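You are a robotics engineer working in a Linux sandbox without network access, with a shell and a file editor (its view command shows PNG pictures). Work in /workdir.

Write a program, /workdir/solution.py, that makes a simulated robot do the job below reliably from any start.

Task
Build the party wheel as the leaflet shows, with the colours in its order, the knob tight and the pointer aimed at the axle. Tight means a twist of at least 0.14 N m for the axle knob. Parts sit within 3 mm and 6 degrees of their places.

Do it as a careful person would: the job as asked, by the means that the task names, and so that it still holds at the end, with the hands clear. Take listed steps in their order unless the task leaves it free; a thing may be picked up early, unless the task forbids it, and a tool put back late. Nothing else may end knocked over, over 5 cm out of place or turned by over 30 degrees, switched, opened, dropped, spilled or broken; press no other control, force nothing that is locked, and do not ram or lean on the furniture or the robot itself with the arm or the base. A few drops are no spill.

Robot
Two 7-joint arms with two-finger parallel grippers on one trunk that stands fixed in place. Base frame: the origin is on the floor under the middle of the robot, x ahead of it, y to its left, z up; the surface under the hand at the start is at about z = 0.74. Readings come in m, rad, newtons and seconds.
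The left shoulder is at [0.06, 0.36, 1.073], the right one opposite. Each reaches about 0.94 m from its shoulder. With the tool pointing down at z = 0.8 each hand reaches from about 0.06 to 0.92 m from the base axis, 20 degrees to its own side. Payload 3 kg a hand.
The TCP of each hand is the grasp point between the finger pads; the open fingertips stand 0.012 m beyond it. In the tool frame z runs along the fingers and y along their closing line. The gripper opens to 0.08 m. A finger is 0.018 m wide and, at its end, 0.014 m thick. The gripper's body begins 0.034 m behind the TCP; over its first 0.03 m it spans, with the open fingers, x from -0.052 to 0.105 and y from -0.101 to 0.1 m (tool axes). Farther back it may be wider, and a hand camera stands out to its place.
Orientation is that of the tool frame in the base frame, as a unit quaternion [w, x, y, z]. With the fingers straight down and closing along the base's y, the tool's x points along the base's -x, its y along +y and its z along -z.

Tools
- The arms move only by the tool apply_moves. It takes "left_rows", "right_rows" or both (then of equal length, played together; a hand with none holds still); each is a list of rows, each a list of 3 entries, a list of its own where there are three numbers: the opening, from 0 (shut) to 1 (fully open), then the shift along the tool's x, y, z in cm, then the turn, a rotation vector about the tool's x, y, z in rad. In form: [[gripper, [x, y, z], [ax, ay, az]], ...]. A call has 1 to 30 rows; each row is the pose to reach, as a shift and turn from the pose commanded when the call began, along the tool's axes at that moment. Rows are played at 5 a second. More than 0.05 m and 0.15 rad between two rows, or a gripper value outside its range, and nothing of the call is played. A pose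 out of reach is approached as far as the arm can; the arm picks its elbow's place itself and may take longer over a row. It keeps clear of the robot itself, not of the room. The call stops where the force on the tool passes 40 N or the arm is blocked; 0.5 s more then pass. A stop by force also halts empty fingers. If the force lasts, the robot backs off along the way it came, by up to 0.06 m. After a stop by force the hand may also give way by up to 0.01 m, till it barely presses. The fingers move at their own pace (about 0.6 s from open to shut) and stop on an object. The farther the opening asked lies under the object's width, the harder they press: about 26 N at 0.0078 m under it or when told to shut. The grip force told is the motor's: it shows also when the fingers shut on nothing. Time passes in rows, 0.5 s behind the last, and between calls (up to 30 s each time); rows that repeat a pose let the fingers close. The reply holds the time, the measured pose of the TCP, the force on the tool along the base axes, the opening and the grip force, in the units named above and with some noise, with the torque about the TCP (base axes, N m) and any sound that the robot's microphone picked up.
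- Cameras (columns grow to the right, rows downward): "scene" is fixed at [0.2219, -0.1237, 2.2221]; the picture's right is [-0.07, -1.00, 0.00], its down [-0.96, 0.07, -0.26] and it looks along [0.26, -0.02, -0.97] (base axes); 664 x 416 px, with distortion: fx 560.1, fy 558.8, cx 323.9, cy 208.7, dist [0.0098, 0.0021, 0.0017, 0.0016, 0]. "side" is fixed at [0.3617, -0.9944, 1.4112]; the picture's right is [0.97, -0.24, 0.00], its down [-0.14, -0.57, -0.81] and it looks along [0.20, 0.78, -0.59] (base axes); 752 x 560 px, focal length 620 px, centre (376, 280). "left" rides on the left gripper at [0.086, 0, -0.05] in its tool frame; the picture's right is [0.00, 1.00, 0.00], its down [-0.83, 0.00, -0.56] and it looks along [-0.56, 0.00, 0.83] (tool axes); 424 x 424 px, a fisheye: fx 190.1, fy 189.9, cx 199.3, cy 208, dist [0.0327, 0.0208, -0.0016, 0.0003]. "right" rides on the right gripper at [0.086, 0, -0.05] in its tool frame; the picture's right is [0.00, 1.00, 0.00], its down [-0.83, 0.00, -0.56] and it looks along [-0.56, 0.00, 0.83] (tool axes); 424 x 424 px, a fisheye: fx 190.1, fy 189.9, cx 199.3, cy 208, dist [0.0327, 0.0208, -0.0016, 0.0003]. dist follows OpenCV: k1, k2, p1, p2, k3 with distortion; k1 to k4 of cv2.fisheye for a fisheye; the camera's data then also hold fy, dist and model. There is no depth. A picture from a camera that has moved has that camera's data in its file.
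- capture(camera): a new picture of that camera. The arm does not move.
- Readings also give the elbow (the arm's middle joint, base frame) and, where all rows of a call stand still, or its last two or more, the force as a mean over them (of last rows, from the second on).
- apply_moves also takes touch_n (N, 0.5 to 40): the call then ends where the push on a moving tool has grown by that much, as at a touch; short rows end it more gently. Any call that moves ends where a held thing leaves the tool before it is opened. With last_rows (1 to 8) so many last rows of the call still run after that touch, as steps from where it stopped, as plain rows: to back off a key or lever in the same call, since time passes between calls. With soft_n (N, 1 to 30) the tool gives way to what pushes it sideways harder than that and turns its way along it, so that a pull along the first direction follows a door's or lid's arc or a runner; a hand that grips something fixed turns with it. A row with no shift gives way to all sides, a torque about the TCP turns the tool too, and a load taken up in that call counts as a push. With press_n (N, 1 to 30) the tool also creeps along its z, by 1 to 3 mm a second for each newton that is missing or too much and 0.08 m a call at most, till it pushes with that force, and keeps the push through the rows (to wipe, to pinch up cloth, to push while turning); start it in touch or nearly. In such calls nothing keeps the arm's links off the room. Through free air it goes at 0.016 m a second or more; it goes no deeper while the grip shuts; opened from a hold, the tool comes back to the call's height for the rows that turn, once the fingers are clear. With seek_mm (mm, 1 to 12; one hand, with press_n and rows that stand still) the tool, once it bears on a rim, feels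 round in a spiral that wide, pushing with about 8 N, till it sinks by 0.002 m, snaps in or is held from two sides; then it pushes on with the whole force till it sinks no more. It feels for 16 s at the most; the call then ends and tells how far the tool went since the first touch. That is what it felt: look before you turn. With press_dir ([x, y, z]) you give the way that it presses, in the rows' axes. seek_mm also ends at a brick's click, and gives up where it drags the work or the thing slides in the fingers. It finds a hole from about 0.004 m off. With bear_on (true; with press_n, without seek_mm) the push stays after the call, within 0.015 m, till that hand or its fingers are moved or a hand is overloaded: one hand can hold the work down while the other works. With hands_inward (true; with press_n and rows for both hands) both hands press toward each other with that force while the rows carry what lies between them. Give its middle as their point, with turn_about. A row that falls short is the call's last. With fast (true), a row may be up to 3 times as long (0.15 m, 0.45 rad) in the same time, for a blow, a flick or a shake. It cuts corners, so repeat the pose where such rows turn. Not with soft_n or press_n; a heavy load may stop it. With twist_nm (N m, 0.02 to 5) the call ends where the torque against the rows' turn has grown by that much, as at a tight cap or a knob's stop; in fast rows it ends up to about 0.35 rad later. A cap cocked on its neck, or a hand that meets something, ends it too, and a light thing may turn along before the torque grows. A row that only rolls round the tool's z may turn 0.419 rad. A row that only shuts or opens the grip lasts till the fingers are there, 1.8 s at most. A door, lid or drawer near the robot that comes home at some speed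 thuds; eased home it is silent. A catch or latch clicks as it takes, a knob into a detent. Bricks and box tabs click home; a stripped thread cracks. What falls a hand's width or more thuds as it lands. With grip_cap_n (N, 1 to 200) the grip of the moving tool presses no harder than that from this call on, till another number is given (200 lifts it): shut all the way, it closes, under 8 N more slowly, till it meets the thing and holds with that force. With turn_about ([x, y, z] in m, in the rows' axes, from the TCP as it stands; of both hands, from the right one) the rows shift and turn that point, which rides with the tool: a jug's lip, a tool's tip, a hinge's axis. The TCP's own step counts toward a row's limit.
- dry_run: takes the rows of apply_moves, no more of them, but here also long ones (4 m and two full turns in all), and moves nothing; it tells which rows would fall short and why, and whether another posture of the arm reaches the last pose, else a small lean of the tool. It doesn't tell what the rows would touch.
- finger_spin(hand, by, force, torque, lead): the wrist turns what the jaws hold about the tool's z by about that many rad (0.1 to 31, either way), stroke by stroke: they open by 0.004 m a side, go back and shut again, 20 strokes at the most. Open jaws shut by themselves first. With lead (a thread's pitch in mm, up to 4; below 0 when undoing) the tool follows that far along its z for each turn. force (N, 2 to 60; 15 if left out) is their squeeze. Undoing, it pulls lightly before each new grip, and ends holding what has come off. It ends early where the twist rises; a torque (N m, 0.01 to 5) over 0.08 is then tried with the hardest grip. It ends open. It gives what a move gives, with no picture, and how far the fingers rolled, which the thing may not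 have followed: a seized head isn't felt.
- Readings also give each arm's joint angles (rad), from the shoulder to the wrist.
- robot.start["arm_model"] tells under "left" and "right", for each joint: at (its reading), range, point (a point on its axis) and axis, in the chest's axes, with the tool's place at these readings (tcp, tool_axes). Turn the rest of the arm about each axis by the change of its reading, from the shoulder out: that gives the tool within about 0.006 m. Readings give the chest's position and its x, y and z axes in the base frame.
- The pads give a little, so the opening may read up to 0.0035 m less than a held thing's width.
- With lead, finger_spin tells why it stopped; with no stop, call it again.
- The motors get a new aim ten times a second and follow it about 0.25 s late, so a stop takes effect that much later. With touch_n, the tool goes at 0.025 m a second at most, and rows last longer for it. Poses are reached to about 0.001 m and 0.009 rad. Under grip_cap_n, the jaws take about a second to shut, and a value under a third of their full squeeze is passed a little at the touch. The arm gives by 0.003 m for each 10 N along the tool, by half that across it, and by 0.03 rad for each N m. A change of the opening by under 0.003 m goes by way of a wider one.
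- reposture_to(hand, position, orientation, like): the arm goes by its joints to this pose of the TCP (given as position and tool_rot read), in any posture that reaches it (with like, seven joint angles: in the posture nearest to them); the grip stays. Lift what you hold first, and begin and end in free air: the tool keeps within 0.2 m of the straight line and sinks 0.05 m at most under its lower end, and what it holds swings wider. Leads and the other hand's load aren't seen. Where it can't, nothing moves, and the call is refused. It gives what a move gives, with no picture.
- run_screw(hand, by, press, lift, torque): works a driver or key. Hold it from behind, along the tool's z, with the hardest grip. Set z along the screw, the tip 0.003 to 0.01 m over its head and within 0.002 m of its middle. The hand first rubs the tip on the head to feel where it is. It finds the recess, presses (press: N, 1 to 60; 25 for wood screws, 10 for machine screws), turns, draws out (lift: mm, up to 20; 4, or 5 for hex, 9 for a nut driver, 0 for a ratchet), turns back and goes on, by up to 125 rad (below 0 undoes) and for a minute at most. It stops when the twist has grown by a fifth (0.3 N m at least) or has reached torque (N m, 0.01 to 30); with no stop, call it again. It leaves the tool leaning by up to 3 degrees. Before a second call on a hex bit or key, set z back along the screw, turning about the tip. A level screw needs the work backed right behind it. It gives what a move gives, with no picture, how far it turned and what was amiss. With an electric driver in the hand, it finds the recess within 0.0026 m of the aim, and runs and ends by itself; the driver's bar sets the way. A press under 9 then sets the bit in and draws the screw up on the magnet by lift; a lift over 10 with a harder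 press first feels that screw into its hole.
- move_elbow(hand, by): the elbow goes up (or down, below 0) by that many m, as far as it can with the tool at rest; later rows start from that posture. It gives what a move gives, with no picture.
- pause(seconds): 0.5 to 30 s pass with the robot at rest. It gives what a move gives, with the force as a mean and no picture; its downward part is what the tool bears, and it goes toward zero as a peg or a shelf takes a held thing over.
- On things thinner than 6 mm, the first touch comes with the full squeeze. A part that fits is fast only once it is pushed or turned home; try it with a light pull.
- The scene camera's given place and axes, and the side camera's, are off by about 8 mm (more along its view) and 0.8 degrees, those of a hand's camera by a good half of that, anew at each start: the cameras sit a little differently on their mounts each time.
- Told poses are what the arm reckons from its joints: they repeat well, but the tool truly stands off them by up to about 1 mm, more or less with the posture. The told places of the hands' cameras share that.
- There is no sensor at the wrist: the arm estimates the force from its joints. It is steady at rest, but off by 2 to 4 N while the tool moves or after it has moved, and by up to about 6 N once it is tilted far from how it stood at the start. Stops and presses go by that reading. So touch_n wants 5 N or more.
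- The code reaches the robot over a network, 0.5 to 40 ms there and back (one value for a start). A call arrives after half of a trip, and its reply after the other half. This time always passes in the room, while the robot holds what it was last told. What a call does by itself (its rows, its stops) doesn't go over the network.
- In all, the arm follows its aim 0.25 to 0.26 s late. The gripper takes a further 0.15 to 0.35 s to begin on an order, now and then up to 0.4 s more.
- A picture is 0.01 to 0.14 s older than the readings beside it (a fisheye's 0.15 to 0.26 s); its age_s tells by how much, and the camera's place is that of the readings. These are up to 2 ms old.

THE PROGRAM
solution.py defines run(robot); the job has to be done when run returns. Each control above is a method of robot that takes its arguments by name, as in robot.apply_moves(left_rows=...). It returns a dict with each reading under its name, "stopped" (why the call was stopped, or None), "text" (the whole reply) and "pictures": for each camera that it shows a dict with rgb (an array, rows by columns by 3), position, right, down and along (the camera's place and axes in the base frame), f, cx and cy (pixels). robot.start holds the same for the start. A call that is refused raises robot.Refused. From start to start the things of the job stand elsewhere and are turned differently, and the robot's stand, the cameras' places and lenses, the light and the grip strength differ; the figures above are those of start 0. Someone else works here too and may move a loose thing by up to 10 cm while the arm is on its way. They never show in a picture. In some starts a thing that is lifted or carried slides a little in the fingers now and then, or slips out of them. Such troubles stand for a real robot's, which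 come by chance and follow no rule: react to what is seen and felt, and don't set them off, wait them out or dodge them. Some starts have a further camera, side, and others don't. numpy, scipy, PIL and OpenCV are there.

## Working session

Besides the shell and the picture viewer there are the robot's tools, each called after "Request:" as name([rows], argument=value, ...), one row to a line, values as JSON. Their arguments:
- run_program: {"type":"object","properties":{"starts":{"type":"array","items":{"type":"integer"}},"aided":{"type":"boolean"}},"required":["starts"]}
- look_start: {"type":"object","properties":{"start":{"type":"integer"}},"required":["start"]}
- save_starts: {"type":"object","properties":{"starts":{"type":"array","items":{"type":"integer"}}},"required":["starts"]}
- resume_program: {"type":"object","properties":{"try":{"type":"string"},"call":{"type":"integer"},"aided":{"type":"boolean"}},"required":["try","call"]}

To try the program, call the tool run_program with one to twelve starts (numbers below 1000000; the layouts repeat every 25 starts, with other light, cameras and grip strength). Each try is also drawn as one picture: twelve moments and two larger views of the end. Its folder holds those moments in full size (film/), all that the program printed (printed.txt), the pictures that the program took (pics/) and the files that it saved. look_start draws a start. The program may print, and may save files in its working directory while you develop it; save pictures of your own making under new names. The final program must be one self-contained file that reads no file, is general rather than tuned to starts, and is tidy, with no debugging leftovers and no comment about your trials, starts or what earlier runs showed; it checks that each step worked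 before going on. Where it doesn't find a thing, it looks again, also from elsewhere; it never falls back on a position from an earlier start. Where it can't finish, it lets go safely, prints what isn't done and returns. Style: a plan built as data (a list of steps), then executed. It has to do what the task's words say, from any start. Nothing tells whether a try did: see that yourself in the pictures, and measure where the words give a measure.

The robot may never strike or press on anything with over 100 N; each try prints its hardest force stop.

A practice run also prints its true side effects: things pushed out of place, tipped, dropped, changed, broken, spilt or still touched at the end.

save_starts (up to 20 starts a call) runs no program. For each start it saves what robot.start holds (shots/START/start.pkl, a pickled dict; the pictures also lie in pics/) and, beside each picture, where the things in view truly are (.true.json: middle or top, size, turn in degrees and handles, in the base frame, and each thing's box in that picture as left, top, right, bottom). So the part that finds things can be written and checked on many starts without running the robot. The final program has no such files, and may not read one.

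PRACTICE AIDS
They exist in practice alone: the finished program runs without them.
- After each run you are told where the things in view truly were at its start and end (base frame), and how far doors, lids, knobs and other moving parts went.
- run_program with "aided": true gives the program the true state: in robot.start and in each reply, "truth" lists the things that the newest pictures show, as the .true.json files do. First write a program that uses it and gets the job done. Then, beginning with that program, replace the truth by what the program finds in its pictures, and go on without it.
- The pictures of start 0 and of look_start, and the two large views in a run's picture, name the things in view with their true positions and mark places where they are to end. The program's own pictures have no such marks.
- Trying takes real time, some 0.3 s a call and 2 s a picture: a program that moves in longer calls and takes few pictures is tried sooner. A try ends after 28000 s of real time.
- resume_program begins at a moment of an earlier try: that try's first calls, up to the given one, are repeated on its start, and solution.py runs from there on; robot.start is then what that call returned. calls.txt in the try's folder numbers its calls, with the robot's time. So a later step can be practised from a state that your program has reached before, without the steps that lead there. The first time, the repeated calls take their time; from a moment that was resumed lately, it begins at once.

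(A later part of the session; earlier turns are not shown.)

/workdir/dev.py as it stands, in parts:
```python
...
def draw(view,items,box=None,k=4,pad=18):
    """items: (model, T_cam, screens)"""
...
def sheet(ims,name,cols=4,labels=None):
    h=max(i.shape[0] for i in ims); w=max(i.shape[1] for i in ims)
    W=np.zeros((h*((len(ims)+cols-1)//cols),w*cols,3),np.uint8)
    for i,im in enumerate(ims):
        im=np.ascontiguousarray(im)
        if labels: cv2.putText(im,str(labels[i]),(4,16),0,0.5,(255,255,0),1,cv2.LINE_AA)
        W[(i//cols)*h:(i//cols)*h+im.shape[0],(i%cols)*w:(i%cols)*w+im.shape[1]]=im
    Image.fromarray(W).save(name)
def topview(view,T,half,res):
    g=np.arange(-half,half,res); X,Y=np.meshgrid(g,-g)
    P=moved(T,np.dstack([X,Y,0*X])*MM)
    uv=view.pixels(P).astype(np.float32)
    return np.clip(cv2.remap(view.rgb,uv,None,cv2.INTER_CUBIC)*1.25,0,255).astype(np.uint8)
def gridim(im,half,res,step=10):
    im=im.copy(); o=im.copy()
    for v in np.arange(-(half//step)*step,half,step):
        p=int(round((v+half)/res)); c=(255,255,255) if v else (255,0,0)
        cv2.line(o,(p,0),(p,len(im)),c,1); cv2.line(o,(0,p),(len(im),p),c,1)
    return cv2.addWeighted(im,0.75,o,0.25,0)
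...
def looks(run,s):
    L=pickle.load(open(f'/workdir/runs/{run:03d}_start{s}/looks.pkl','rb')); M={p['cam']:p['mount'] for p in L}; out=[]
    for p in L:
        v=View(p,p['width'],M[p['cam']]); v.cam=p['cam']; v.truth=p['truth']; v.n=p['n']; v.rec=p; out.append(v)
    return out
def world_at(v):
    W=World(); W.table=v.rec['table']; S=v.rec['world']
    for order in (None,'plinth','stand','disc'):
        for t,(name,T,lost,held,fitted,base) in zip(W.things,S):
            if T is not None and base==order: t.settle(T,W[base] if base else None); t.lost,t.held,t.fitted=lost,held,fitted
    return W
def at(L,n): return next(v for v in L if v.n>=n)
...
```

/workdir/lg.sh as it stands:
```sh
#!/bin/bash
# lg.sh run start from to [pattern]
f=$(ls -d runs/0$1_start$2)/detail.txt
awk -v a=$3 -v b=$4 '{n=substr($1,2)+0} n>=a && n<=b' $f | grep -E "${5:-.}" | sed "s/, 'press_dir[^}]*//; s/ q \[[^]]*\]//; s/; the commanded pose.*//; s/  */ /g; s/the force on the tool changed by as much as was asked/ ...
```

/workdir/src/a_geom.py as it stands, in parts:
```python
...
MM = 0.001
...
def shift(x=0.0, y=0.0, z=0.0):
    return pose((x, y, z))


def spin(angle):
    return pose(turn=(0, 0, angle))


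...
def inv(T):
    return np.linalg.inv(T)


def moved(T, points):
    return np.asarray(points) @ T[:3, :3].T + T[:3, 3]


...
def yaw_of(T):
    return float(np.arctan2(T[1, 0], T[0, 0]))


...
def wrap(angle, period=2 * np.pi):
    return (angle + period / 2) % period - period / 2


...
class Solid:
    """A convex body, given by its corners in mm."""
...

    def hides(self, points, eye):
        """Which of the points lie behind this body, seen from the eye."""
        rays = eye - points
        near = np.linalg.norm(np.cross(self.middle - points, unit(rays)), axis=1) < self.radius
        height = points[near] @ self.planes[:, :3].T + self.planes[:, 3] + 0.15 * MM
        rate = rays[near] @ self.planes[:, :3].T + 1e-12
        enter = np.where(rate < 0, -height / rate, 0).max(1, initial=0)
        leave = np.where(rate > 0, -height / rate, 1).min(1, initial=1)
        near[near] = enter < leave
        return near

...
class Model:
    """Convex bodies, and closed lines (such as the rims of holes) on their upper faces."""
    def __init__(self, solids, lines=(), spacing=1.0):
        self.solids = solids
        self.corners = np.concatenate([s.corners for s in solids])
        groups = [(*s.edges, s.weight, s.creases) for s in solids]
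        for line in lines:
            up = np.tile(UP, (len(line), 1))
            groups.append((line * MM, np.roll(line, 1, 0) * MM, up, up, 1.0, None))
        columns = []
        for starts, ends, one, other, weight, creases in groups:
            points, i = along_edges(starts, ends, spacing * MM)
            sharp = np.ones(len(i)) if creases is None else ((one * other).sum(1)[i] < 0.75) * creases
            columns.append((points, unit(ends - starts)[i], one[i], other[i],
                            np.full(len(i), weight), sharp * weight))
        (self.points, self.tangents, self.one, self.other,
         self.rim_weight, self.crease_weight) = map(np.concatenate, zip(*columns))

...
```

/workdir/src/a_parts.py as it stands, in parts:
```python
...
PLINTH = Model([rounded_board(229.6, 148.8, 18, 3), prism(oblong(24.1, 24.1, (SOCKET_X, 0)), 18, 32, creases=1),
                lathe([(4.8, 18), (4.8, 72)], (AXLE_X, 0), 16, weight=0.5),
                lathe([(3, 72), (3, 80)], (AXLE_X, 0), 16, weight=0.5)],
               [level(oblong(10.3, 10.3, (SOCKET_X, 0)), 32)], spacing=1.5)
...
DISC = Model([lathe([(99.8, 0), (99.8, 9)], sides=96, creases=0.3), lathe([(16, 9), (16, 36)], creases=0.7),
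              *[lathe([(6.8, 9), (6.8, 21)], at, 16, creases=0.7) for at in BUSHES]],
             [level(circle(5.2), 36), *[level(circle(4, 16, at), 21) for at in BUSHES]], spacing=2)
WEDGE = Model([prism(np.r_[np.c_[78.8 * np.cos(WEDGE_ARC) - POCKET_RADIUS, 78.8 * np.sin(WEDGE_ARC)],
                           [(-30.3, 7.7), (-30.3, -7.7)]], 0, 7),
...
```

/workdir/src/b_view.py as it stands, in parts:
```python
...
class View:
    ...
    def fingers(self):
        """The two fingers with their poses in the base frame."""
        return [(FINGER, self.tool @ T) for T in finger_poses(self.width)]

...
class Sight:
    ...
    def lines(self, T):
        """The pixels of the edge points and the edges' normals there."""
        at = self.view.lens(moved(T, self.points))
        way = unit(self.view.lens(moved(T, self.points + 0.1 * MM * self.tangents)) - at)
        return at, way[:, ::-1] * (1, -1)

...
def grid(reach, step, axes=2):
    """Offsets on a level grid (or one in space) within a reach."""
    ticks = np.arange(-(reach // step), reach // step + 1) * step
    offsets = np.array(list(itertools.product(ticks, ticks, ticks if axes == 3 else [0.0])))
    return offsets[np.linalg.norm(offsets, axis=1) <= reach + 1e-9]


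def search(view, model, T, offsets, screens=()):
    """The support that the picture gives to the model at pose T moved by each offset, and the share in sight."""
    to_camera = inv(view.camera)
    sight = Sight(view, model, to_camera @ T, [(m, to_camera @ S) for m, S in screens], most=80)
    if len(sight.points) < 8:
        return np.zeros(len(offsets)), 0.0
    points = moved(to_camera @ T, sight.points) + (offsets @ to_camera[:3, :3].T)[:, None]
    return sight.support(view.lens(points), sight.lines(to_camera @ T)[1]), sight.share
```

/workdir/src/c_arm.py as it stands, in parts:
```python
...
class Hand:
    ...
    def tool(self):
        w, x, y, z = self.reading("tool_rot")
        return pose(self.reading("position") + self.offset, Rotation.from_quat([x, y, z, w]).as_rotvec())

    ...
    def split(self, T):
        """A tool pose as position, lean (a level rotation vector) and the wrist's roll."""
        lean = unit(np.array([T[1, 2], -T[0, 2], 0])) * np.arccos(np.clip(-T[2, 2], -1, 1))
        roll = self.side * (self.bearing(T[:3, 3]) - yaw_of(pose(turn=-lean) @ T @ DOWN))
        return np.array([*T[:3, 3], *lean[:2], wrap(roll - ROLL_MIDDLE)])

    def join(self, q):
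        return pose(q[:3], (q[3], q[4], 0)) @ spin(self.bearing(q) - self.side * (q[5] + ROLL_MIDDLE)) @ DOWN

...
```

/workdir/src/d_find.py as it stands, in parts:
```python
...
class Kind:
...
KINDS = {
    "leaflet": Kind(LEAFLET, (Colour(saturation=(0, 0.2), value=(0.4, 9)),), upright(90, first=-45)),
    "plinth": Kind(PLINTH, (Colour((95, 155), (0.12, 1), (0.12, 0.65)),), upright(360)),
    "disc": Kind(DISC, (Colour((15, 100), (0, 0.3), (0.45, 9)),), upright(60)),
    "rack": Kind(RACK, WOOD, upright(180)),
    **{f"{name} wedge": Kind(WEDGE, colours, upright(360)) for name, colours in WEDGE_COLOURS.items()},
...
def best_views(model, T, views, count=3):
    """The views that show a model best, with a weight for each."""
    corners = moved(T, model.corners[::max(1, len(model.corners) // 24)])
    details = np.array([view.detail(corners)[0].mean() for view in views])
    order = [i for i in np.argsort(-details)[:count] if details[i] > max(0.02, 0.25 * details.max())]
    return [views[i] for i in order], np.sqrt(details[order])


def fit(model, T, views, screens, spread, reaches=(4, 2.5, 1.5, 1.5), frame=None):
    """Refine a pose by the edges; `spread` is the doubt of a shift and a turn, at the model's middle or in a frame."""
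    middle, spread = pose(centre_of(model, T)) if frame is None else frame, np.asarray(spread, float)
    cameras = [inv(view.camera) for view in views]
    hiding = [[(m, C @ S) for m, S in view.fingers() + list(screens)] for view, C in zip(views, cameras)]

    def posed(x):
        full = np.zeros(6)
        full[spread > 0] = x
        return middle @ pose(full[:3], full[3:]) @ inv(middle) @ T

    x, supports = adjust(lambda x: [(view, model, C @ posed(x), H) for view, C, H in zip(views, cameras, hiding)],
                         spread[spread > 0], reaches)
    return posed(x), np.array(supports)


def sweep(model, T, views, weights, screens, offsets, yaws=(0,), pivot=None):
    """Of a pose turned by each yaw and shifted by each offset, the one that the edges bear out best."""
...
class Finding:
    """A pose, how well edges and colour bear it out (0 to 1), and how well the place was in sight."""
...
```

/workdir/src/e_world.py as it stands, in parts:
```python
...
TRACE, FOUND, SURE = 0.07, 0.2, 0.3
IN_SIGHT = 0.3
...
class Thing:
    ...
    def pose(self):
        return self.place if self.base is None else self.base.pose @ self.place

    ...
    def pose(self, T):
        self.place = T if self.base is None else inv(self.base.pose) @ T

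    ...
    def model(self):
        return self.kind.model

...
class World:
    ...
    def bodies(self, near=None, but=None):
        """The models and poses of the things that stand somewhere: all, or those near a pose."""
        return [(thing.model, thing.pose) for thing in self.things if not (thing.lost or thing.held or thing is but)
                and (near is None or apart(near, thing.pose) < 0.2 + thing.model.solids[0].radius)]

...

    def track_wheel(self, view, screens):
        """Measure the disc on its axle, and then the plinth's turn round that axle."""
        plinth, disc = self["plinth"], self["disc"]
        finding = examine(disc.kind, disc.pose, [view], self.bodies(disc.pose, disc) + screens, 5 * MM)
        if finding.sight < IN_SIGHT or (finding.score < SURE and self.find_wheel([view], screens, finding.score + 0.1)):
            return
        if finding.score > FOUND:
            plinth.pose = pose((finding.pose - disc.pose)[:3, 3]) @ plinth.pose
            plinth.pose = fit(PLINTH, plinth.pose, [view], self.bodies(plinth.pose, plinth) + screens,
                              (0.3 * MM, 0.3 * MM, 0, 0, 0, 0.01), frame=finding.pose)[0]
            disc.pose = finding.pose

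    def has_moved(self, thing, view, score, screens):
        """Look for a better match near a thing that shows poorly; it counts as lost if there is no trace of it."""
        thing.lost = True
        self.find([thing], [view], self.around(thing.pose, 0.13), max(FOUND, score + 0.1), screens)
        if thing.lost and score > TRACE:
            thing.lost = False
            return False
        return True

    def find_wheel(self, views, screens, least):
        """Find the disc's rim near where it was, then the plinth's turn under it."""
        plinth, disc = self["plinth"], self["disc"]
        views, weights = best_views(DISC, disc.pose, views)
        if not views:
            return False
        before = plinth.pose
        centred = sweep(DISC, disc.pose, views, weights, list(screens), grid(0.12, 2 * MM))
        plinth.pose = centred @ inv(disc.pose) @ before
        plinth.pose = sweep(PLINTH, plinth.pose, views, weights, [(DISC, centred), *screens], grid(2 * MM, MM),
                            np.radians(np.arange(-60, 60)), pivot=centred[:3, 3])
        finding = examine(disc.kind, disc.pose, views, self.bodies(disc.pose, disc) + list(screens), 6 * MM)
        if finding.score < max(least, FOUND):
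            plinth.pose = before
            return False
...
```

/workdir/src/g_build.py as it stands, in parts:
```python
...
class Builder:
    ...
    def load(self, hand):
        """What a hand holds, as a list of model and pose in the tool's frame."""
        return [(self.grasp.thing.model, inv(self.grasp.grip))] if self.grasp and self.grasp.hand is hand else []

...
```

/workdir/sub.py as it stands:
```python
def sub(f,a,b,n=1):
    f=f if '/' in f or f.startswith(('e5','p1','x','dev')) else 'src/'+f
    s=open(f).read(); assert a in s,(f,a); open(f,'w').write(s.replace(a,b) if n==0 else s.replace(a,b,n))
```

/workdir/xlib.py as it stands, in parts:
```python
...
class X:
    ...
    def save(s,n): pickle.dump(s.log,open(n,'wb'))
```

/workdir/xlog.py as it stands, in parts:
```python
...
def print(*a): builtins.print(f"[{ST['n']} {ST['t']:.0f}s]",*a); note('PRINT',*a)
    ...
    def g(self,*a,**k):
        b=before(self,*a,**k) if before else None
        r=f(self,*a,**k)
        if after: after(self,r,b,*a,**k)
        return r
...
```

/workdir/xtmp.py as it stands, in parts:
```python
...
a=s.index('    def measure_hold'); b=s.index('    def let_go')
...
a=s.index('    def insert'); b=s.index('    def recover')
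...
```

```bash
cd /workdir && ./lg.sh 20 130 176 190; ./lg.sh 20 130 239 254; cat > q4.py <<'EOF'
from dev import *
import sys
run,s=int(sys.argv[1]),int(sys.argv[2]); L=looks(run,s); ims=[]; lab=[]
box=eval(sys.argv[3])
for n in sys.argv[4:]:
    v=at(L,int(n)); i=L.index(v); W=world_at(L[min(i+1,len(L)-1)] if n.startswith('0') else v); C=inv(v.camera)
    items=[(t.model,C@t.pose,()) for t in W.things if t.place is not None and not t.lost and not t.held and t.name not in('leaflet',) and 'wedge' not in t.name]
    ims.append(draw(v,items,box=box,k=420)); lab.append(v.n)
sheet(ims,'v/a.png',3,lab)
EOF
OMP_NUM_THREADS=1 python q4.py 20 130 "(60,40,290)" 0177 0179 0186 0239 0241 0250
```

```text
[176 316s] l 6 [544.5 21.9 127.6] F [-2.2 -0.4 0.3] w 11.0 
[177 316s] look left disc s0.37 d0.5/2.9 err[-0.5 0.1 0. ] tilt 0
[177 316s] hold peg C [-0.3 0.1 0.3] [-0. -0.4 0. ] err[-0.6 -1.7 -0.5] tilt 0 vs 0
[178 318s] l 4 [541.2 20.6 80.2] F [ 0.9 -2.4 0.3] w 11.0 
[179 318s] look left disc s0.40 d0.4/2.4 err[-0.1 -0. 0. ] tilt 0; knob s0.52 d5.2/0.0 
[179 318s] hold peg C [ 0.2 -0. -0.6] [-0. 0.4 0. ] err[ 0.3 -1.8 -0.1] tilt 0 vs 0
[180 320s] l 2 [537.6 18.1 77. ] F [ 0.2 -0.3 1.4] w 11.0 
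[181 320s] l 2 [538.6 17.9 76.7] F [-0.3 1.2 1.1] w 11.0 
[182 321s] l 2 [537.7 18.3 77.8] F [-0.7 -0.4 1.2] w 11.0 
[183 324s] l 9 {'touch_n': 6} [537.9 18. 62. ] F [-0.9 0.2 1. ] w 11.0 
[183 324s] insert True
[184 325s] l 1 [537.8 17.5 61.7] F [0.6 0.4 1. ] w 26.0 
[185 326s] l 4 [537.8 17.5 111.2] F [-0.8 0.8 0.3] w 26.0 
[186 326s] look left disc s0.34 d0.5/2.8 err[0.6 0.6 0. ] tilt 0
[187 329s] l 11 [534.5 15.1 128.2] F [ 0.6 -1.2 0.2] w 26.0 
[188 329s] look left disc s0.38 d0.2/-0.7 err[0.5 0.4 0. ] tilt 0
[189 332s] l 8 [534.3 15.1 127. ] F [ 0.7 -0.7 -0.5] w 26.0 
[190 332s] look left disc s0.44 d0.8/2.1 err[1.2 0.5 0. ] tilt 0
[190 332s] SITS peg False 0.05/1.2 0.41/6.5 0.08/1.7 0.35/5.6 0.12/1.8 0.38/7.8 err[-6.2 -5.7 0.8] tilt 0
[190 332s] PRINT pegs into the rim: the peg does not sit right
[239 403s] look left disc s0.41 d0.8/-2.1 err[0.3 0.7 0. ] tilt 0
[239 403s] hold peg C [-0. 0.1 0.1] [ 0. -0. -0.] err[ 0.5 -1.4 -0.4] tilt 0 vs 0
[240 405s] l 4 [539.4 19.4 80. ] F [-1.3 -0.4 1.1] w 11.0 
[241 405s] look left disc s0.41 d1.1/-2.2 err[-0. 0.8 -1. ] tilt 2
[241 405s] hold peg C [-0.1 0. 0.1] [ 0. -0.1 0. ] err[ 0.5 -1.3 -0.7] tilt 0 vs 1
[242 407s] l 2 [541.6 20.8 79.7] F [ 0.3 -0.8 2.5] w 11.0 
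[243 408s] l 2 [542.1 21.2 79.5] F [-0.5 0.3 5.2] w 11.0 
[244 409s] l 9 {'touch_n': 6} [542.3 21.6 79.5] F [ 0.2 -0.1 4.3] w 11.0 row 4: TOUCH
[245 415s] l 2 {'press_n': 6, 'seek_mm': 3} [542.8 24.3 61. ] F [-0.8 -1.3 1.6] w 11.0 went: [0.0011, 0.0032, -0.0183] | heard: thud, thud | row 2: it sank and bears agai
[246 416s] l 1 {'touch_n': 6} [542.7 24.4 63. ] F [-0.3 -0.4 0.6] w 11.0 
[247 416s] insert True
[248 418s] l 1 [542.7 24.4 63. ] F [-0.4 -0.5 0.4] w 26.0 
[249 419s] l 4 [542.6 24.4 112.5] F [-0.2 -0.8 0.1] w 26.0 
[250 419s] look left disc s0.59 d1.3/4.5 err[0.4 0.5 0. ] tilt 0
[251 422s] l 11 [536.1 16.6 127.3] F [-0.5 1.2 -0.1] w 26.0 
[252 422s] look left disc s0.61 d0.2/0.2 err[0.2 0.5 0. ] tilt 0
[253 425s] l 8 [535.9 15.5 127.6] F [ 1.3 -0.3 -0.4] w 26.0 
[254 425s] look left disc s0.31 d0.7/-0.1 err[0.2 1.3 0. ] tilt 0
[254 425s] SITS peg False -0.00/1.3 0.00/4.9 -0.02/1.3 0.01/3.1 0.04/1.4 0.11/3.3 err[-6.2 -9.1 0.8] tilt 0
[254 425s] PRINT pegs into the rim: the peg does not sit right
```

View /workdir/v/a.png

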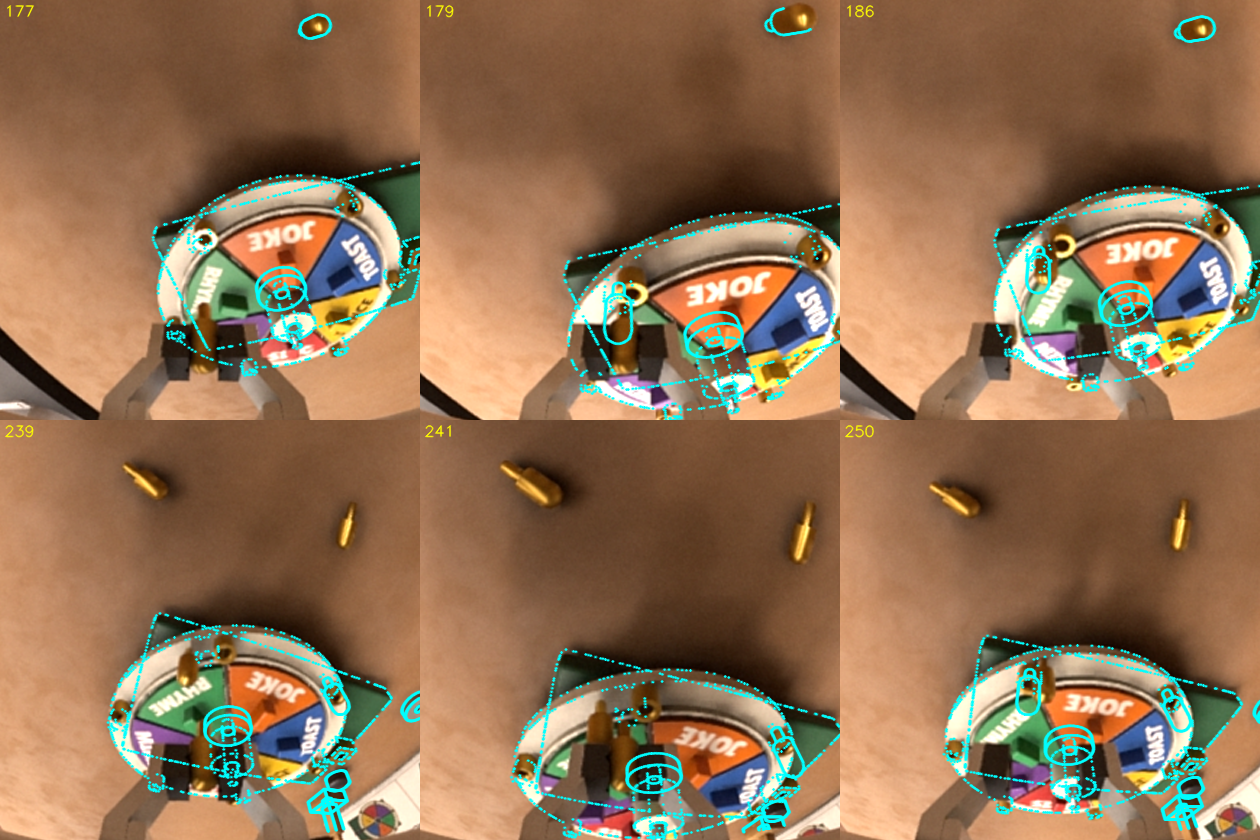

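```bash
cd /workdir && cat > q5.py <<'EOF'
import pickle,sys,numpy as np
for s in sys.argv[2:]:
    L=pickle.load(open(f'runs/{int(sys.argv[1]):03d}_start{s}/looks.pkl','rb')); out=[]; last=None
    for p,q in zip(L,L[1:]):
        d=[t for t in p['truth'] if t['name']=='wheel disc']; w=[x for x in q['world'] if x[0]=='disc'][0]
        if d and w[4]:
            k=[k for k in d[0] if 'turn' in k or 'yaw' in k][0]; a=d[0][k]; e=(np.degrees(np.arctan2(w[1][1,0],w[1][0,0]))-a+30)%60-30
            if last is None or abs(a-last)>1.5 or abs(e)>1.6: out.append(f"{p['n']}:{a:.0f}({e:+.0f})")
            last=a
    print(s,' '.join(out))
EOF
python q5.py 20 110 125 130 133 138 149; ./lg.sh 20 130 144 175 'look|seek|SITS|TOUCH|touch'
```

```text
110 57:-76(+1) 83:-76(-2) 85:-76(-2) 89:-76(-2)
125 59:63(+0) 218:61(+0)
130 58:-1(+0) 73:-1(+2) 82:-1(+2) 84:-1(+2) 88:-1(+2) 98:-4(+3) 177:-3(+3) 179:-3(+5) 186:-5(+10) 188:-5(+9) 190:-5(+11) 193:-5(+11) 197:-5(+11) 200:-5(+14) 202:-5(+10) 207:-5(+10) 209:-5(+10) 213:-5(+10) 216:-5(+10) 218:-5(+14) 225:-6(+10) 227:-6(+9) 229:-6(+9) 232:-6(+9) 236:-6(+9) 239:-6(+7) 241:-6(+5) 247:3(-4)
133 57:117(+0) 295:118(+3)
138 66:32(-0) 269:31(+3) 276:30(+4) 278:30(+4) 280:30(+8) 282:30(+11) 287:30(+11) 289:30(+11) 293:30(+11) 296:30(+8) 298:30(+8) 305:30(+5) 307:30(+3)
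149 65:162(-0) 105:161(-2) 107:161(-2) 111:161(-2) 122:161(-2) 124:161(-2) 128:161(-2) 250:160(+2) 257:163(-1) 306:161(+18) 313:161(+15)
[144 263s] look right disc s0.62 d1.4/0.0 err[-0.2 -1.1 0. ] tilt 0
[146 265s] look right disc s0.62 d0.6/0.1 err[-0.4 -0.5 0. ] tilt 0
[148 269s] r 6 {'touch_n': 6} [548.2 -35.5 58.4] F [ 0.2 -1.6 2.8] w 9.2 row 6: TOUCH
[151 271s] look right disc s0.60 d0.3/0.4 err[-0.1 -0.7 0. ] tilt 0
[151 271s] SITS green wedge True 0.60/1.1 0.60/1.1 err[ 0.1 -0.5 -0.1] tilt 0
[153 276s] look right orange wedge s0.69 d0.8/-0.7 err[ 0.2 0.2 -0.1] tilt 0
[155 279s] r 8 {'touch_n': 10} [ 714.4 -528.6 21.9] F [-0.4 -3.1 -1. ] w 23.2 
[160 287s] look right disc s0.56 d1.5/-0.4 err[-0.7 0.6 0. ] tilt 0
[162 290s] look right disc s0.51 d0.3/-0.0 err[-0.8 0.3 0. ] tilt 0
[164 293s] r 6 {'touch_n': 6} [588.9 -12.9 58.6] F [ 0. -1.1 2.6] w 9.2 row 6: TOUCH
[167 296s] look right disc s0.53 d0.3/0.1 err[-0.8 0.5 0. ] tilt 0
[167 296s] SITS orange wedge True 0.52/0.9 0.52/0.9 err[-0.2 -0.1 -0.1] tilt 0
[170 307s] look left peg s0.53 d1.2/0.0 err[-0.1 -0.4 0.3] tilt 0
[172 311s] l 8 {'touch_n': 10} [734.5 47.2 28.1] F [-1.6 -0.3 0.8] w 26.0 
```

```bash
cd /workdir && ./lg.sh 20 110 222 284 | grep -v "dry\|Stopped" | uniq | head -75; echo; ./lg.sh 20 133 134 150
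```

```text
[222 368s] look left peg s0.61 d4.6/0.0 err[-0.9 0.6 0.3] tilt 0
[223 372s] l 2 [829.2 213.2 64.1] F [-0.5 1.8 0.2] w 25.8 
[224 374s] l 8 {'touch_n': 10} [829.1 211.9 29.1] F [0.8 0.9 0. ] w 25.8 
[225 375s] l 1 [829. 211.9 29.1] F [-1. 0. 1.] w 10.6 
[226 375s] hold peg J [ 0.4 0.1 -0.6] [ 0. -0.1 -0. ] err[-1.5 -0. 0.2] tilt 1 vs 0
[227 377s] l 4 [829.3 213. 78.9] F [ 0.5 -0.2 1.4] w 10.6 
[228 380s] l 13 [ 426.4 -125.3 128.5] F [-0.6 1.2 1.2] w 0.0 heard: thud | row 13: the held thing left the tool
[228 380s] PRINT pegs into the rim: the left arm stopped: row 13: the held thing left the tool
[228 380s] PRINT pegs into the rim: the peg slipped out of the fingers
[229 381s] l 4 [ 426.4 -124.7 177.8] F [0.7 0.8 0. ] w 0.0 
[229 381s] CHOOSE peg left at [913.9 205.9] lean 45 roll 170 cost 2.8 slack 0.024 
[230 386s] l 15 [914. 205.4 79.4] F [-1.4 1. 0.3] w 25.8 
[231 386s] look left peg s0.43 d1.8/0.0 err[-0.8 1.5 0.3] tilt 0
[232 387s] l 2 [912.8 208.1 64.9] F [0.2 0.1 0. ] w 25.8 
[233 389s] l 8 {'touch_n': 10} [913.6 207.3 30.2] F [-1.3 0.8 2.5] w 25.8 
[234 390s] l 1 [913.6 207.3 30.3] F [-0.9 1. 2.5] w 11.0 
[235 390s] hold peg J [ 1.1 -0.3 -0.8] [ 0. 0.1 -0. ] err[-0.6 0.7 0.5] tilt 1 vs 0
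[236 392s] l 4 [913. 208.1 78.3] F [ 0.2 1.1 -0.3] w 10.6 
[237 396s] l 15 [ 426.2 -125.6 130.8] F [ 0.9 1.2 -0.4] w 10.6 
[238 396s] look left disc s0.61 d1.3/-0.1 err[0. 0.4 0. ] tilt 0; knob s0.76 d3.5/0.0 ; washer s0.58 d3.6/0.0 err[-0.2 1. 0. ] tilt 0
[238 396s] hold peg C [-0.2 0.2 1.2] [-0. -0.2 0. ] err[-0.1 1.2 3.8] tilt 0 vs 1
[239 398s] l 4 [ 425.7 -125.3 84. ] F [ 1. 1.7 -0.9] w 10.6 
[240 398s] look left disc s0.60 d0.2/0.1 err[-0.2 0.4 0. ] tilt 0
[240 398s] hold peg C [0. 0. 0.] [ 0. -0.5 -0. ] err[0.7 1.4 3. ] tilt 0 vs 0
[241 400s] l 2 [ 424.7 -124.8 81.2] F [ 0.3 1.3 -1.4] w 10.6 
[242 402s] l 8 {'touch_n': 6} [ 424.9 -125.4 67.8] F [0.4 2.1 3.3] w 10.6 row 8: TOUCH
[242 402s] insert True
[243 403s] l 1 [ 424.9 -125.4 67.7] F [0.3 2.3 1.4] w 25.8 
[244 405s] l 4 [ 424.6 -125.3 117.3] F [-1.3 1.7 -1.9] w 25.8 
[245 405s] look left disc s0.59 d0.4/0.0 err[-1.3 0.8 0. ] tilt 0
[245 405s] SITS peg True 0.51/0.7 0.51/0.7 err[-1. 1.6 0.8] tilt 0
[245 405s] CHOOSE peg left at [837.3 416.6] lean 0 roll 49 cost 0.9 slack 0.021 
[246 411s] l 20 [837.9 416.2 78.4] F [-1.3 0.8 -0.8] w 25.8 
[247 411s] look left rack s0.03 d0.0/0.0 LOST ; peg s0.60 d0.4/0.0 err[-0.1 -0.2 0.3] tilt 0
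[248 413s] l 2 [836.9 417.3 62.1] F [-0.5 0.5 2.5] w 25.8 
[249 415s] l 8 {'touch_n': 10} [837.3 416.5 26.8] F [-0.3 -0.3 1. ] w 25.8 
[250 416s] l 1 [837.3 416.6 26.9] F [0.6 1.5 0.4] w 11.0 
[251 416s] hold peg J [-1. 0.1 -0.3] [0. 0. 0.] err[ 0.9 -0.9 -0.9] tilt 0 vs 0
[252 418s] l 4 [836.8 417. 77.1] F [ 0.9 -0.1 0.9] w 0.0 
[252 418s] PRINT pegs into the rim: the peg slipped out of the fingers
[253 419s] l 4 [836.6 417.5 76.6] F [-1.9 0.7 1.6] w 0.0 row 1: the held thing left the tool
[253 419s] PRINT pegs into the rim: the left arm stopped: row 1: the held thing left the tool
[254 420s] l 4 [836.7 417.1 127.1] F [1.2 0. 1.4] w 0.0 
[255 422s] l 8 [821. 405.5 200.4] F [-1.5 1.3 -1.3] w 80.2 
[256 422s] look left 
[257 427s] l 10 [449.2 440. 289.8] F [-0.5 -1.2 0.5] w 80.2 
[258 430s] r 13 [ 426.2 -124.3 199.9] F [ 1. 1.3 -1.9] w 79.8 
[259 430s] look right knob s0.65 d3.7/0.0 ; washer s0.52 d3.4/0.0 err[-0.5 -2.3 0. ] tilt 0
[260 435s] r 13 [ 427. -125.1 200.8] F [-0.1 2.6 -0.6] w 79.8 
[261 435s] look right washer s0.48 d3.3/0.0 err[ 2.1 -0.3 0. ] tilt 0
[262 441s] r 22 [ 426.6 -125.3 200.1] F [ 1.6 0.6 -0.8] w 79.8 
[263 441s] look right 
[264 447s] r 13 [ 438.5 -619.7 290.4] F [ 2.1 -0.6 -2. ] w 79.8 
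[264 447s] CHOOSE peg left at [831. 412.2] lean -15 roll -42 cost 1.6 slack 0.078 
[265 450s] l 11 [811.8 393.5 66.2] F [-1.4 0.5 1.3] w 25.8 
[266 450s] look left peg s0.56 d2.1/-0.8 err[-0.5 0.5 -0.2] tilt 90
[267 452s] l 2 [813.4 395.7 51.8] F [ 0.5 1. -0.2] w 25.8 
[268 454s] l 8 {'touch_n': 10} [812.6 395.1 15. ] F [-1.4 0.6 2.4] w 25.8 
[269 455s] l 1 [812.5 394.8 14.9] F [0. 0.4 1.4] w 10.6 
[270 455s] hold peg J [-0.1 -0. -0.1] [-0. 0.1 -0. ] err[ 0.1 0.8 -0.4] tilt 90 vs 90
[271 457s] l 5 [813.2 395.7 65.8] F [-0.2 1.3 -0.7] w 10.6 
[272 462s] l 19 [630.2 98.3 169.9] F [ 2. 1.5 -0.7] w 10.6 
[273 466s] l 19 [ 435.2 -217.6 129. ] F [-0.3 2.6 -0.2] w 10.6 
[274 466s] look left disc s0.38 d1.0/0.0 err[-0.8 0.9 0. ] tilt 0; pointer s0.55 d3.2/-1.3 ; knob s0.69 d5.2/0.0 
[274 466s] hold peg C [ 0. -0. 0.1] [-0. 0.4 0. ] err[ 0.5 0.6 -0.2] tilt 0 vs 1
[275 468s] l 4 [ 438.2 -217.4 80.4] F [ 0.4 0.8 -1.7] w 10.6 
[276 468s] look left disc s0.53 d0.5/0.1 err[-0.7 0.4 0. ] tilt 0
[276 468s] hold peg C [-0. -0. -0.1] [-0. -0.1 0. ] err[ 0.2 0.8 -1. ] tilt 0 vs 0
[277 470s] l 2 [ 439. -218.9 79.2] F [-0.5 3.5 -0.6] w 10.6 
[278 471s] l 2 [ 437.9 -218.6 79.7] F [-0.3 1.1 -2.1] w 10.6 
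[279 472s] l 2 [ 438.9 -218.7 79. ] F [ 0. 2.6 -1.5] w 10.6 
[280 474s] l 8 {'touch_n': 6} [ 438.4 -218.4 62.9] F [0.5 1.2 1.2] w 10.6 
[280 474s] insert True
[281 475s] l 1 [ 438.4 -218.4 62.7] F [-0.6 2.5 -0.5] w 25.5 
[282 476s] l 4 [ 437.8 -218.2 112.9] F [ 0. 2.9 -2.8] w 25.5 

[134 246s] look right yellow wedge s0.67 d1.5/-0.2 err[ 0.2 1.2 -0.1] tilt 0
[135 247s] r 2 [ 703.9 -654.2 56.1] F [ 2. 0.1 -0.2] w 23.2 
[136 249s] r 7 {'touch_n': 10} [ 703.2 -654.7 22.3] F [2.2 0.2 0.5] w 23.2 
[137 250s] r 1 [ 703.2 -654.8 22.5] F [ 2.3 -1.3 0.9] w 9.2 
[138 250s] hold yellow wedge J [ 0.9 0.1 -0.4] [ 0. -0.2 -0.1] err[ 0.3 0.6 -0.2] tilt 0 vs 0
[139 252s] r 4 [ 703.9 -654.3 70.8] F [0.6 1.7 0.4] w 9.2 
[140 255s] r 17 [ 597.8 -257. 112.5] F [-0.2 2.1 -0.1] w 0.0 row 14: the held thing left the tool
[140 255s] PRINT wedges into the disc: the right arm stopped: row 14: the held thing left the tool
[140 255s] PRINT wedges into the disc: the yellow wedge slipped out of the fingers
[141 256s] r 4 [ 598.1 -258.4 162.1] F [1.4 0.7 0. ] w 0.0 
[141 256s] CHOOSE green wedge right at [ 899.3 -490.9] lean 45 roll -128 cost 5.3 slack 0.012 RELAY
[142 264s] r 24 [ 897.9 -489.3 73.6] F [-2.1 1.8 -0.6] w 32.1 
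[143 264s] look right green wedge s0.59 d1.3/-0.0 err[ 0.2 -0.1 -0.1] tilt 0
[144 265s] r 2 [ 897. -488.7 60.6] F [0.4 0.2 0.4] w 32.1 
[145 267s] r 8 {'touch_n': 10} [ 896.4 -488.8 23.6] F [ 0.9 -1.6 1.8] w 32.1 
[146 268s] r 1 [ 896.7 -488.3 23.9] F [ 0.3 -1.3 0.7] w 19.2 
[147 268s] hold green wedge J [0.6 0.2 0.3] [-0. 0.1 0. ] err[ 0.9 0.2 -0.1] tilt 0 vs 0
[148 270s] r 4 [ 896.5 -488.9 75. ] F [-2.2 -1.1 0.5] w 19.2 
[149 274s] r 16 [ 713. -412.9 114.3] F [1.8 1.1 0.7] w 19.2 
[150 278s] r 16 [ 539.8 -342.1 73.6] F [1.7 1.4 1.1] w 19.2 
```

```bash
cd /workdir && for s in 110 125 130 133 138 149; do grep -h "hold" runs/020_start$s/detail.txt | python3 -c "
import sys,re
for l in sys.stdin:
    a=[[float(x) for x in g.split()] for g in re.findall(r'\[([-0-9. ]+)\]',l)]
    m=re.search(r'tilt (\d+) vs (\d+)',l)
    if max(map(abs,a[0]))>2.2 or max(map(abs,a[1]))>2.6 or (m and (abs(int(m[1])-int(m[2]))>2 or max(map(abs,a[2]))>3)): print($s,re.sub(' +',' ',l.strip()))
"; done; ./lg.sh 20 125 100 108; ./lg.sh 20 138 105 111
```

```text
110 [238 396s] hold peg C [-0.2 0.2 1.2] [-0. -0.2 0. ] err[-0.1 1.2 3.8] tilt 0 vs 1
125 [295 500s] hold peg C [-0. 0. 0.2] [-0. 3.6 0. ] err[0.5 0.7 1.1] tilt 0 vs 3
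125 [297 502s] hold peg C [-11.4 0.6 3.1] [-0. -8. 0.] err[ -0.1 -0.7 -10.7] tilt 4 vs 8
130 [266 444s] hold peg C [-0.8 -0.2 0.6] [ 0. -4.2 -0. ] err[-0.6 -1.5 -1.1] tilt 0 vs 4
130 [303 505s] hold peg C [-0.6 -0.2 0.3] [-0. 3.6 -0. ] err[ 1.7 1.1 -0.2] tilt 1 vs 4
130 [335 596s] hold peg C [1.1 0.4 0.1] [-0. 4.3 0. ] err[1.3 1.1 1.1] tilt 1 vs 4
130 [337 598s] hold peg C [ 0.1 -0.1 -0.4] [ 0. -0.2 -0. ] err[1. 0.7 0.7] tilt 5 vs 0
133 [74 152s] hold orange wedge C [ 1.7 -0.2 2.8] [-0. 4.9 0.1] err[ 0.3 -0.2 0.6] tilt 4 vs 5
133 [90 174s] hold red wedge C [-1. -0.2 3.4] [-0. -3.5 -0.2] err[-0.2 0.4 -0.7] tilt 5 vs 4
133 [349 758s] hold post C [-1.4 -0. -1.1] [-0. -5.3 -0.1] vs 5
138 [160 286s] hold yellow wedge C [-0.4 0.2 2.5] [ 0. -3.1 0.1] err[ 0. -0.7 0.4] tilt 4 vs 3
138 [196 342s] hold peg C [-0.2 0.2 0.6] [ 0. 4.3 -0. ] err[ 1.3 1.8 -0.2] tilt 0 vs 4
138 [198 346s] hold peg C [ 0. -0.2 0. ] [ 0. 0. -0.] err[0.9 1.8 0.3] tilt 4 vs 0
138 [234 409s] hold peg C [-3.3 -0.2 5.6] [-0. -4.2 0. ] err[ 0.4 0.8 -6.3] tilt 0 vs 4
149 [81 175s] hold yellow wedge C [-0.4 -0.2 8.7] [-0. -2.7 -0.7] err[ 0.1 -0. 0.6] tilt 2 vs 3
149 [161 298s] hold green wedge C [-0.8 -0.5 8.8] [-0. -3.8 -0.9] err[-0.1 0. 0.1] tilt 6 vs 4
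149 [214 410s] hold red wedge C [-1.4 0.2 6.4] [-0. -4.5 -0. ] err[ 1.1 0.2 -4.6] tilt 4 vs 5
149 [216 413s] hold red wedge C [ 2.2 -0.1 -2.8] [-0. 4.7 0.1] err[-0.8 -0.4 -0.8] tilt 8 vs 5
149 [248 460s] hold peg C [-0.2 0.1 0.5] [-0. -3.8 0. ] err[-0.4 1.8 -0.2] tilt 0 vs 4
149 [250 463s] hold peg C [ 0. 0. -0.1] [ 0. 0.1 -0. ] err[ 0.3 1.5 -0.6] tilt 3 vs 0
[100 186s] r 4 [393.6 -83.1 108.2] F [ 1. -0.5 -0.8] w 23.6 
[101 186s] look right disc s0.63 d0.5/0.3 err[ 0.2 -0.1 0. ] tilt 0
[101 186s] SITS red wedge True 0.64/1.4 0.63/1.4 err[ 0.7 -0.5 -0.1] tilt 0
[101 186s] CHOOSE blue wedge right at [ 530.1 -361.1] lean 0 roll -4 cost 0.1 slack 0.321 
[102 190s] r 14 [ 532.7 -361.4 71.5] F [ 0.5 -1.2 -0.1] w 23.6 
[103 190s] look right blue wedge s0.69 d0.7/0.6 err[ 0.8 0.2 -0.1] tilt 0
[104 192s] r 2 [ 532.7 -360.5 57.7] F [ 1.2 -1. 0.5] w 23.6 
[105 194s] r 8 {'touch_n': 10} [ 532.9 -360.3 21.1] F [-0.4 -0.5 0.6] w 23.6 
[106 195s] r 1 [ 533. -360.4 21.1] F [-1.2 -0.7 0.3] w 9.5 
[107 195s] hold blue wedge J [ 0.1 -0.2 -1. ] [ 0. 0.2 -0.2] err[0.5 0.4 0.5] tilt 0 vs 1
[108 197s] r 4 [ 532.5 -360.9 72. ] F [ 1.7 -0.7 -0.8] w 9.5 
[108 197s] PRINT wedges into the disc: the blue wedge can't be brought to its place
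[105 211s] r 21 [ 411.8 -425.8 72.1] F [-1.6 -1.5 -0.9] w 23.2 
[106 211s] look right purple wedge s0.67 d1.3/-0.7 err[ 0.3 0. -0.1] tilt 0
[107 212s] r 2 [ 413.5 -423.8 56.9] F [-0.1 -1.4 -0.2] w 23.2 
[108 214s] r 8 {'touch_n': 10} [ 413.5 -424.6 21.1] F [-0.3 -0.6 -0.4] w 23.2 
[109 216s] r 1 [ 413.6 -424.7 21.1] F [-0.5 -0.4 -0.7] w 9.1 
[110 216s] hold purple wedge J [-0. -0.1 -0.9] [ 0. 0.6 -0.6] err[-0.5 -0.6 0.3] tilt 0 vs 1
[111 218s] r 5 [ 412.8 -424. 72.1] F [ 0. -0.1 -1.4] w 9.1 
[111 218s] PRINT wedges into the disc: the purple wedge can't be brought to its place
```

```bash
cd /workdir && cat > q6.py <<'EOF'
from dev import *
import sys
# true pose of the disc from truth; show empty disc from above to measure the ribs
L=looks(20,133); v=at(L,57); W=world_at(L[L.index(v)+1]); 
ims=[gridim(topview(v,W['disc'].pose@shift(z=z*MM),110,0.35),110,0.35,20) for z in (11,)]
v=at(L,68); ims.append(draw(v,[],box=(60,60,290),k=629) if 0 else cv2.resize(np.clip(v.rgb[60:350,60:350]*1.1,0,255).astype(np.uint8),(629,629),interpolation=cv2.INTER_CUBIC))
sheet(ims,'v/a.png',2)
EOF
OMP_NUM_THREADS=1 python q6.py
```

```text
(no output)
```

View /workdir/v/a.png

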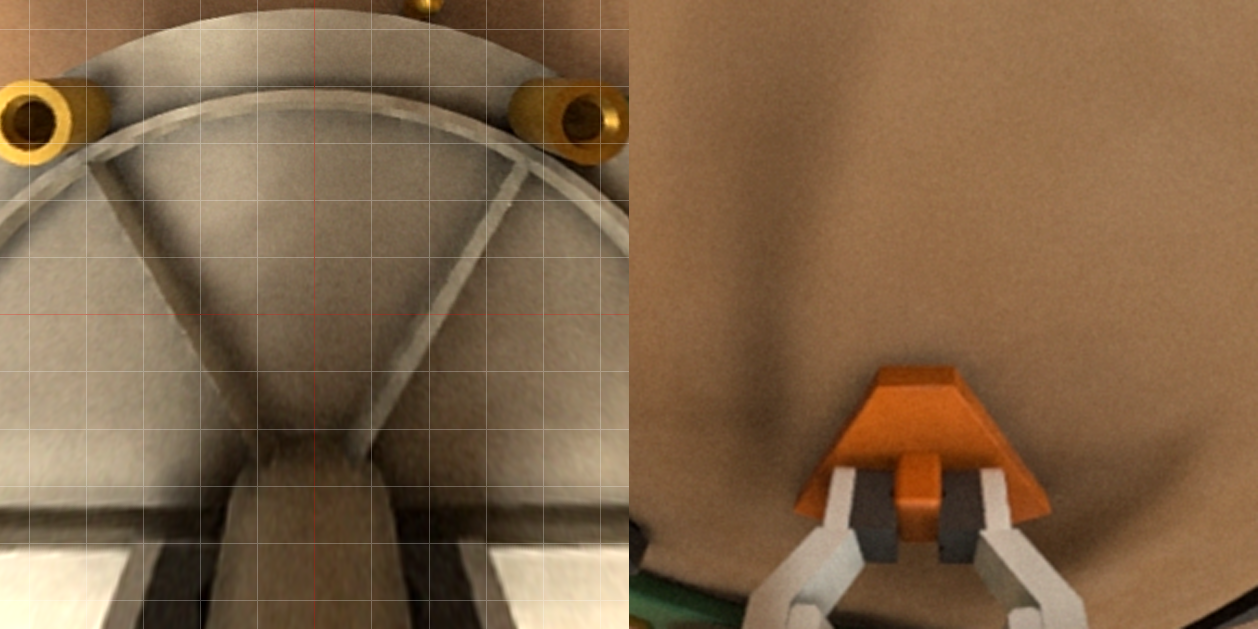

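```bash
cd /workdir && cat > xtmp.py <<'EOF'
from sub import sub
sub('a_geom.py','''    def hides(self, points, eye):
        """Which of the points lie behind this body''','''    def placed(self, T):
        return Solid(moved(T, self.corners) / MM, self.weight, self.creases)

    def hides(self, points, eye):
        """Which of the points lie behind this body''')
sub('a_geom.py','''        self.solids = solids
''','''        self.solids, self.lines = solids, lines
''')
sub('b_view.py','''def search(view, model, T, offsets, screens=()):''','''def search(view, model, T, offsets, screens=(), most=80):''')
sub('b_view.py','''for m, S in screens], most=80)''','''for m, S in screens], most)''')
s=open('src/e_world.py').read()
a=s.index('    def track_wheel'); b=s.index('    def has_moved')
s=s[:a]+'''    def track_wheel(self, view, screens):
        """Measure the disc on its axle, and then the plinth's turn round that axle."""
        plinth, disc = self["plinth"], self["disc"]
        finding = self.measure_disc(view, screens)
        if finding.sight >= IN_SIGHT and finding.score < SURE and self.find_wheel([view], screens, finding.score + 0.1):
            finding = self.measure_disc(view, screens)
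        if finding.sight >= IN_SIGHT and finding.score > FOUND:
            plinth.pose = pose((finding.pose - disc.pose)[:3, 3]) @ plinth.pose
            plinth.pose = fit(PLINTH, plinth.pose, [view], self.bodies(plinth.pose, plinth) + screens,
                              (0.3 * MM, 0.3 * MM, 0, 0, 0, 0.01), frame=finding.pose)[0]
            disc.pose = finding.pose

    def measure_disc(self, view, screens):
        """The fitted disc's pose: its middle from the rim, its turn from the bushes and from what sits in it."""
        disc = self["disc"]
        parts = [solid.placed(thing.place) for thing in self.things if thing.base is disc for solid in thing.model.solids]
        marks, whole = Model(DISC.solids[2:] + parts, DISC.lines[1:]), Model(DISC.solids + parts, DISC.lines, 1.5)
        screens = screens + [(thing.model, thing.pose) for thing in self.things if thing.fitted and thing.base is not disc
                             and thing.name in ("post", "pointer")]
        views, weights = best_views(DISC, disc.pose, [view])
        if not views:
            return Finding(disc.pose)
        T = sweep(RIM, disc.pose, views, weights, screens, grid(6 * MM, MM))
        T = fit(RIM, T, views, screens, (2 * MM, 2 * MM, 0, 0, 0, 0), (3, 2))[0]
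        hiding = view.fingers() + screens + [(RIM, T)]

        def merit(yaw):
            return search(view, marks, T @ spin(yaw), grid(0, 1), hiding, 300)[0][0] - 0.03 * min(abs(yaw) / 0.05, 1)

        T = T @ spin(max(np.radians(np.arange(-30, 30, 1.25)), key=merit))
        T, support = fit(whole, T, views, screens, (MM, MM, 0, 0, 0, 0.015), (2.5, 1.5, 1.5), most=600)
        share = search(view, DISC, T, grid(0, 1), view.fingers() + screens)[1]
        return Finding(T, support[0] * min(1.0, 3 * share), weights[0] * share)

'''+s[b:]
open('src/e_world.py','w').write(s)
sub('a_parts.py','''WEDGE = Model(''','''RIM = Model(DISC.solids[:2], DISC.lines[:1], spacing=2)
WEDGE = Model(''')
sub('d_find.py','''reaches=(4, 2.5, 1.5, 1.5), frame=None):''','''reaches=(4, 2.5, 1.5, 1.5), frame=None, most=250):''')
sub('d_find.py','''[(view, model, C @ posed(x), H) for''','''[(view, model, C @ posed(x), H, most) for''')
EOF
python xtmp.py; cat > q7.py <<'EOF'
from dev import *
import sys
def screens_of(v):
    h=v.rec['held']; return [(KINDS[h[0]].model,v.tool@inv(h[2]))] if h and h[1]==v.cam else []
def one(rs):
    run,s=rs; rng=np.random.default_rng(s); out=[]; prev=None
    for v in looks(run,s):
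        d=[t for t in v.truth if t['name']=='wheel disc']; W=world_at(v)
        if not d or not W['disc'].fitted or (v.rec['held'] and v.rec['held'][1]!=v.cam): continue
        a=np.radians([x for k,x in d[0].items() if 'turn' in k or 'yaw' in k][0]); D=W['disc']
        D.pose=D.pose@spin(wrap(a-yaw_of(D.pose),np.pi/3)+rng.choice([0,0.05,-0.1,0.3]))
        t0=time.process_time(); f=W.measure_disc(v,screens_of(v))
        out.append((s,v.n,f.score,f.sight,np.degrees(wrap(yaw_of(f.pose)-a,np.pi/3)),*(1000*(f.pose[:2,3]-d[0]['centre'][:2])),sum(t.base is D for t in W.things),time.process_time()-t0))
    return out
if __name__=='__main__':
    from multiprocessing import Pool
    R=np.array(sum(Pool(2).map(one,[(20,s) for s in (110,125,130,133,138,149)]+[(19,101)],1),[])); np.save('q7.npy',R)
    for lo,hi in ((0.3,0.45),(0.45,0.6),(0.6,0.8),(0.8,9)):
        r=R[(R[:,3]>=lo)&(R[:,3]<hi)]
        print(lo,len(r),'score',np.percentile(r[:,2],[0,5,50]).round(2),'yaw',np.percentile(abs(r[:,4]),[50,90,100]).round(1),'xy',np.percentile(np.hypot(r[:,5],r[:,6]),[50,90,100]).round(1),'t',r[:,8].mean().round(2))
    print(R[(R[:,3]>0.3)&((abs(R[:,4])>1.5)|(R[:,2]<0.3))].round(2)[:25])
EOF
OMP_NUM_THREADS=1 python q7.py
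```

```text
0.3 18 score [0.5  0.51 0.56] yaw [0.3 0.5 0.6] xy [0.9 2.  2.3] t 0.39
0.45 71 score [0.44 0.49 0.56] yaw [0.2 0.4 0.8] xy [0.8 1.6 2.8] t 0.36
0.6 180 score [0.39 0.49 0.56] yaw [0.3 0.6 0.9] xy [0.8 1.4 2.8] t 0.36
0.8 76 score [0.45 0.49 0.53] yaw [0.2 0.4 0.7] xy [0.6 1.2 1.8] t 0.33
[]
```

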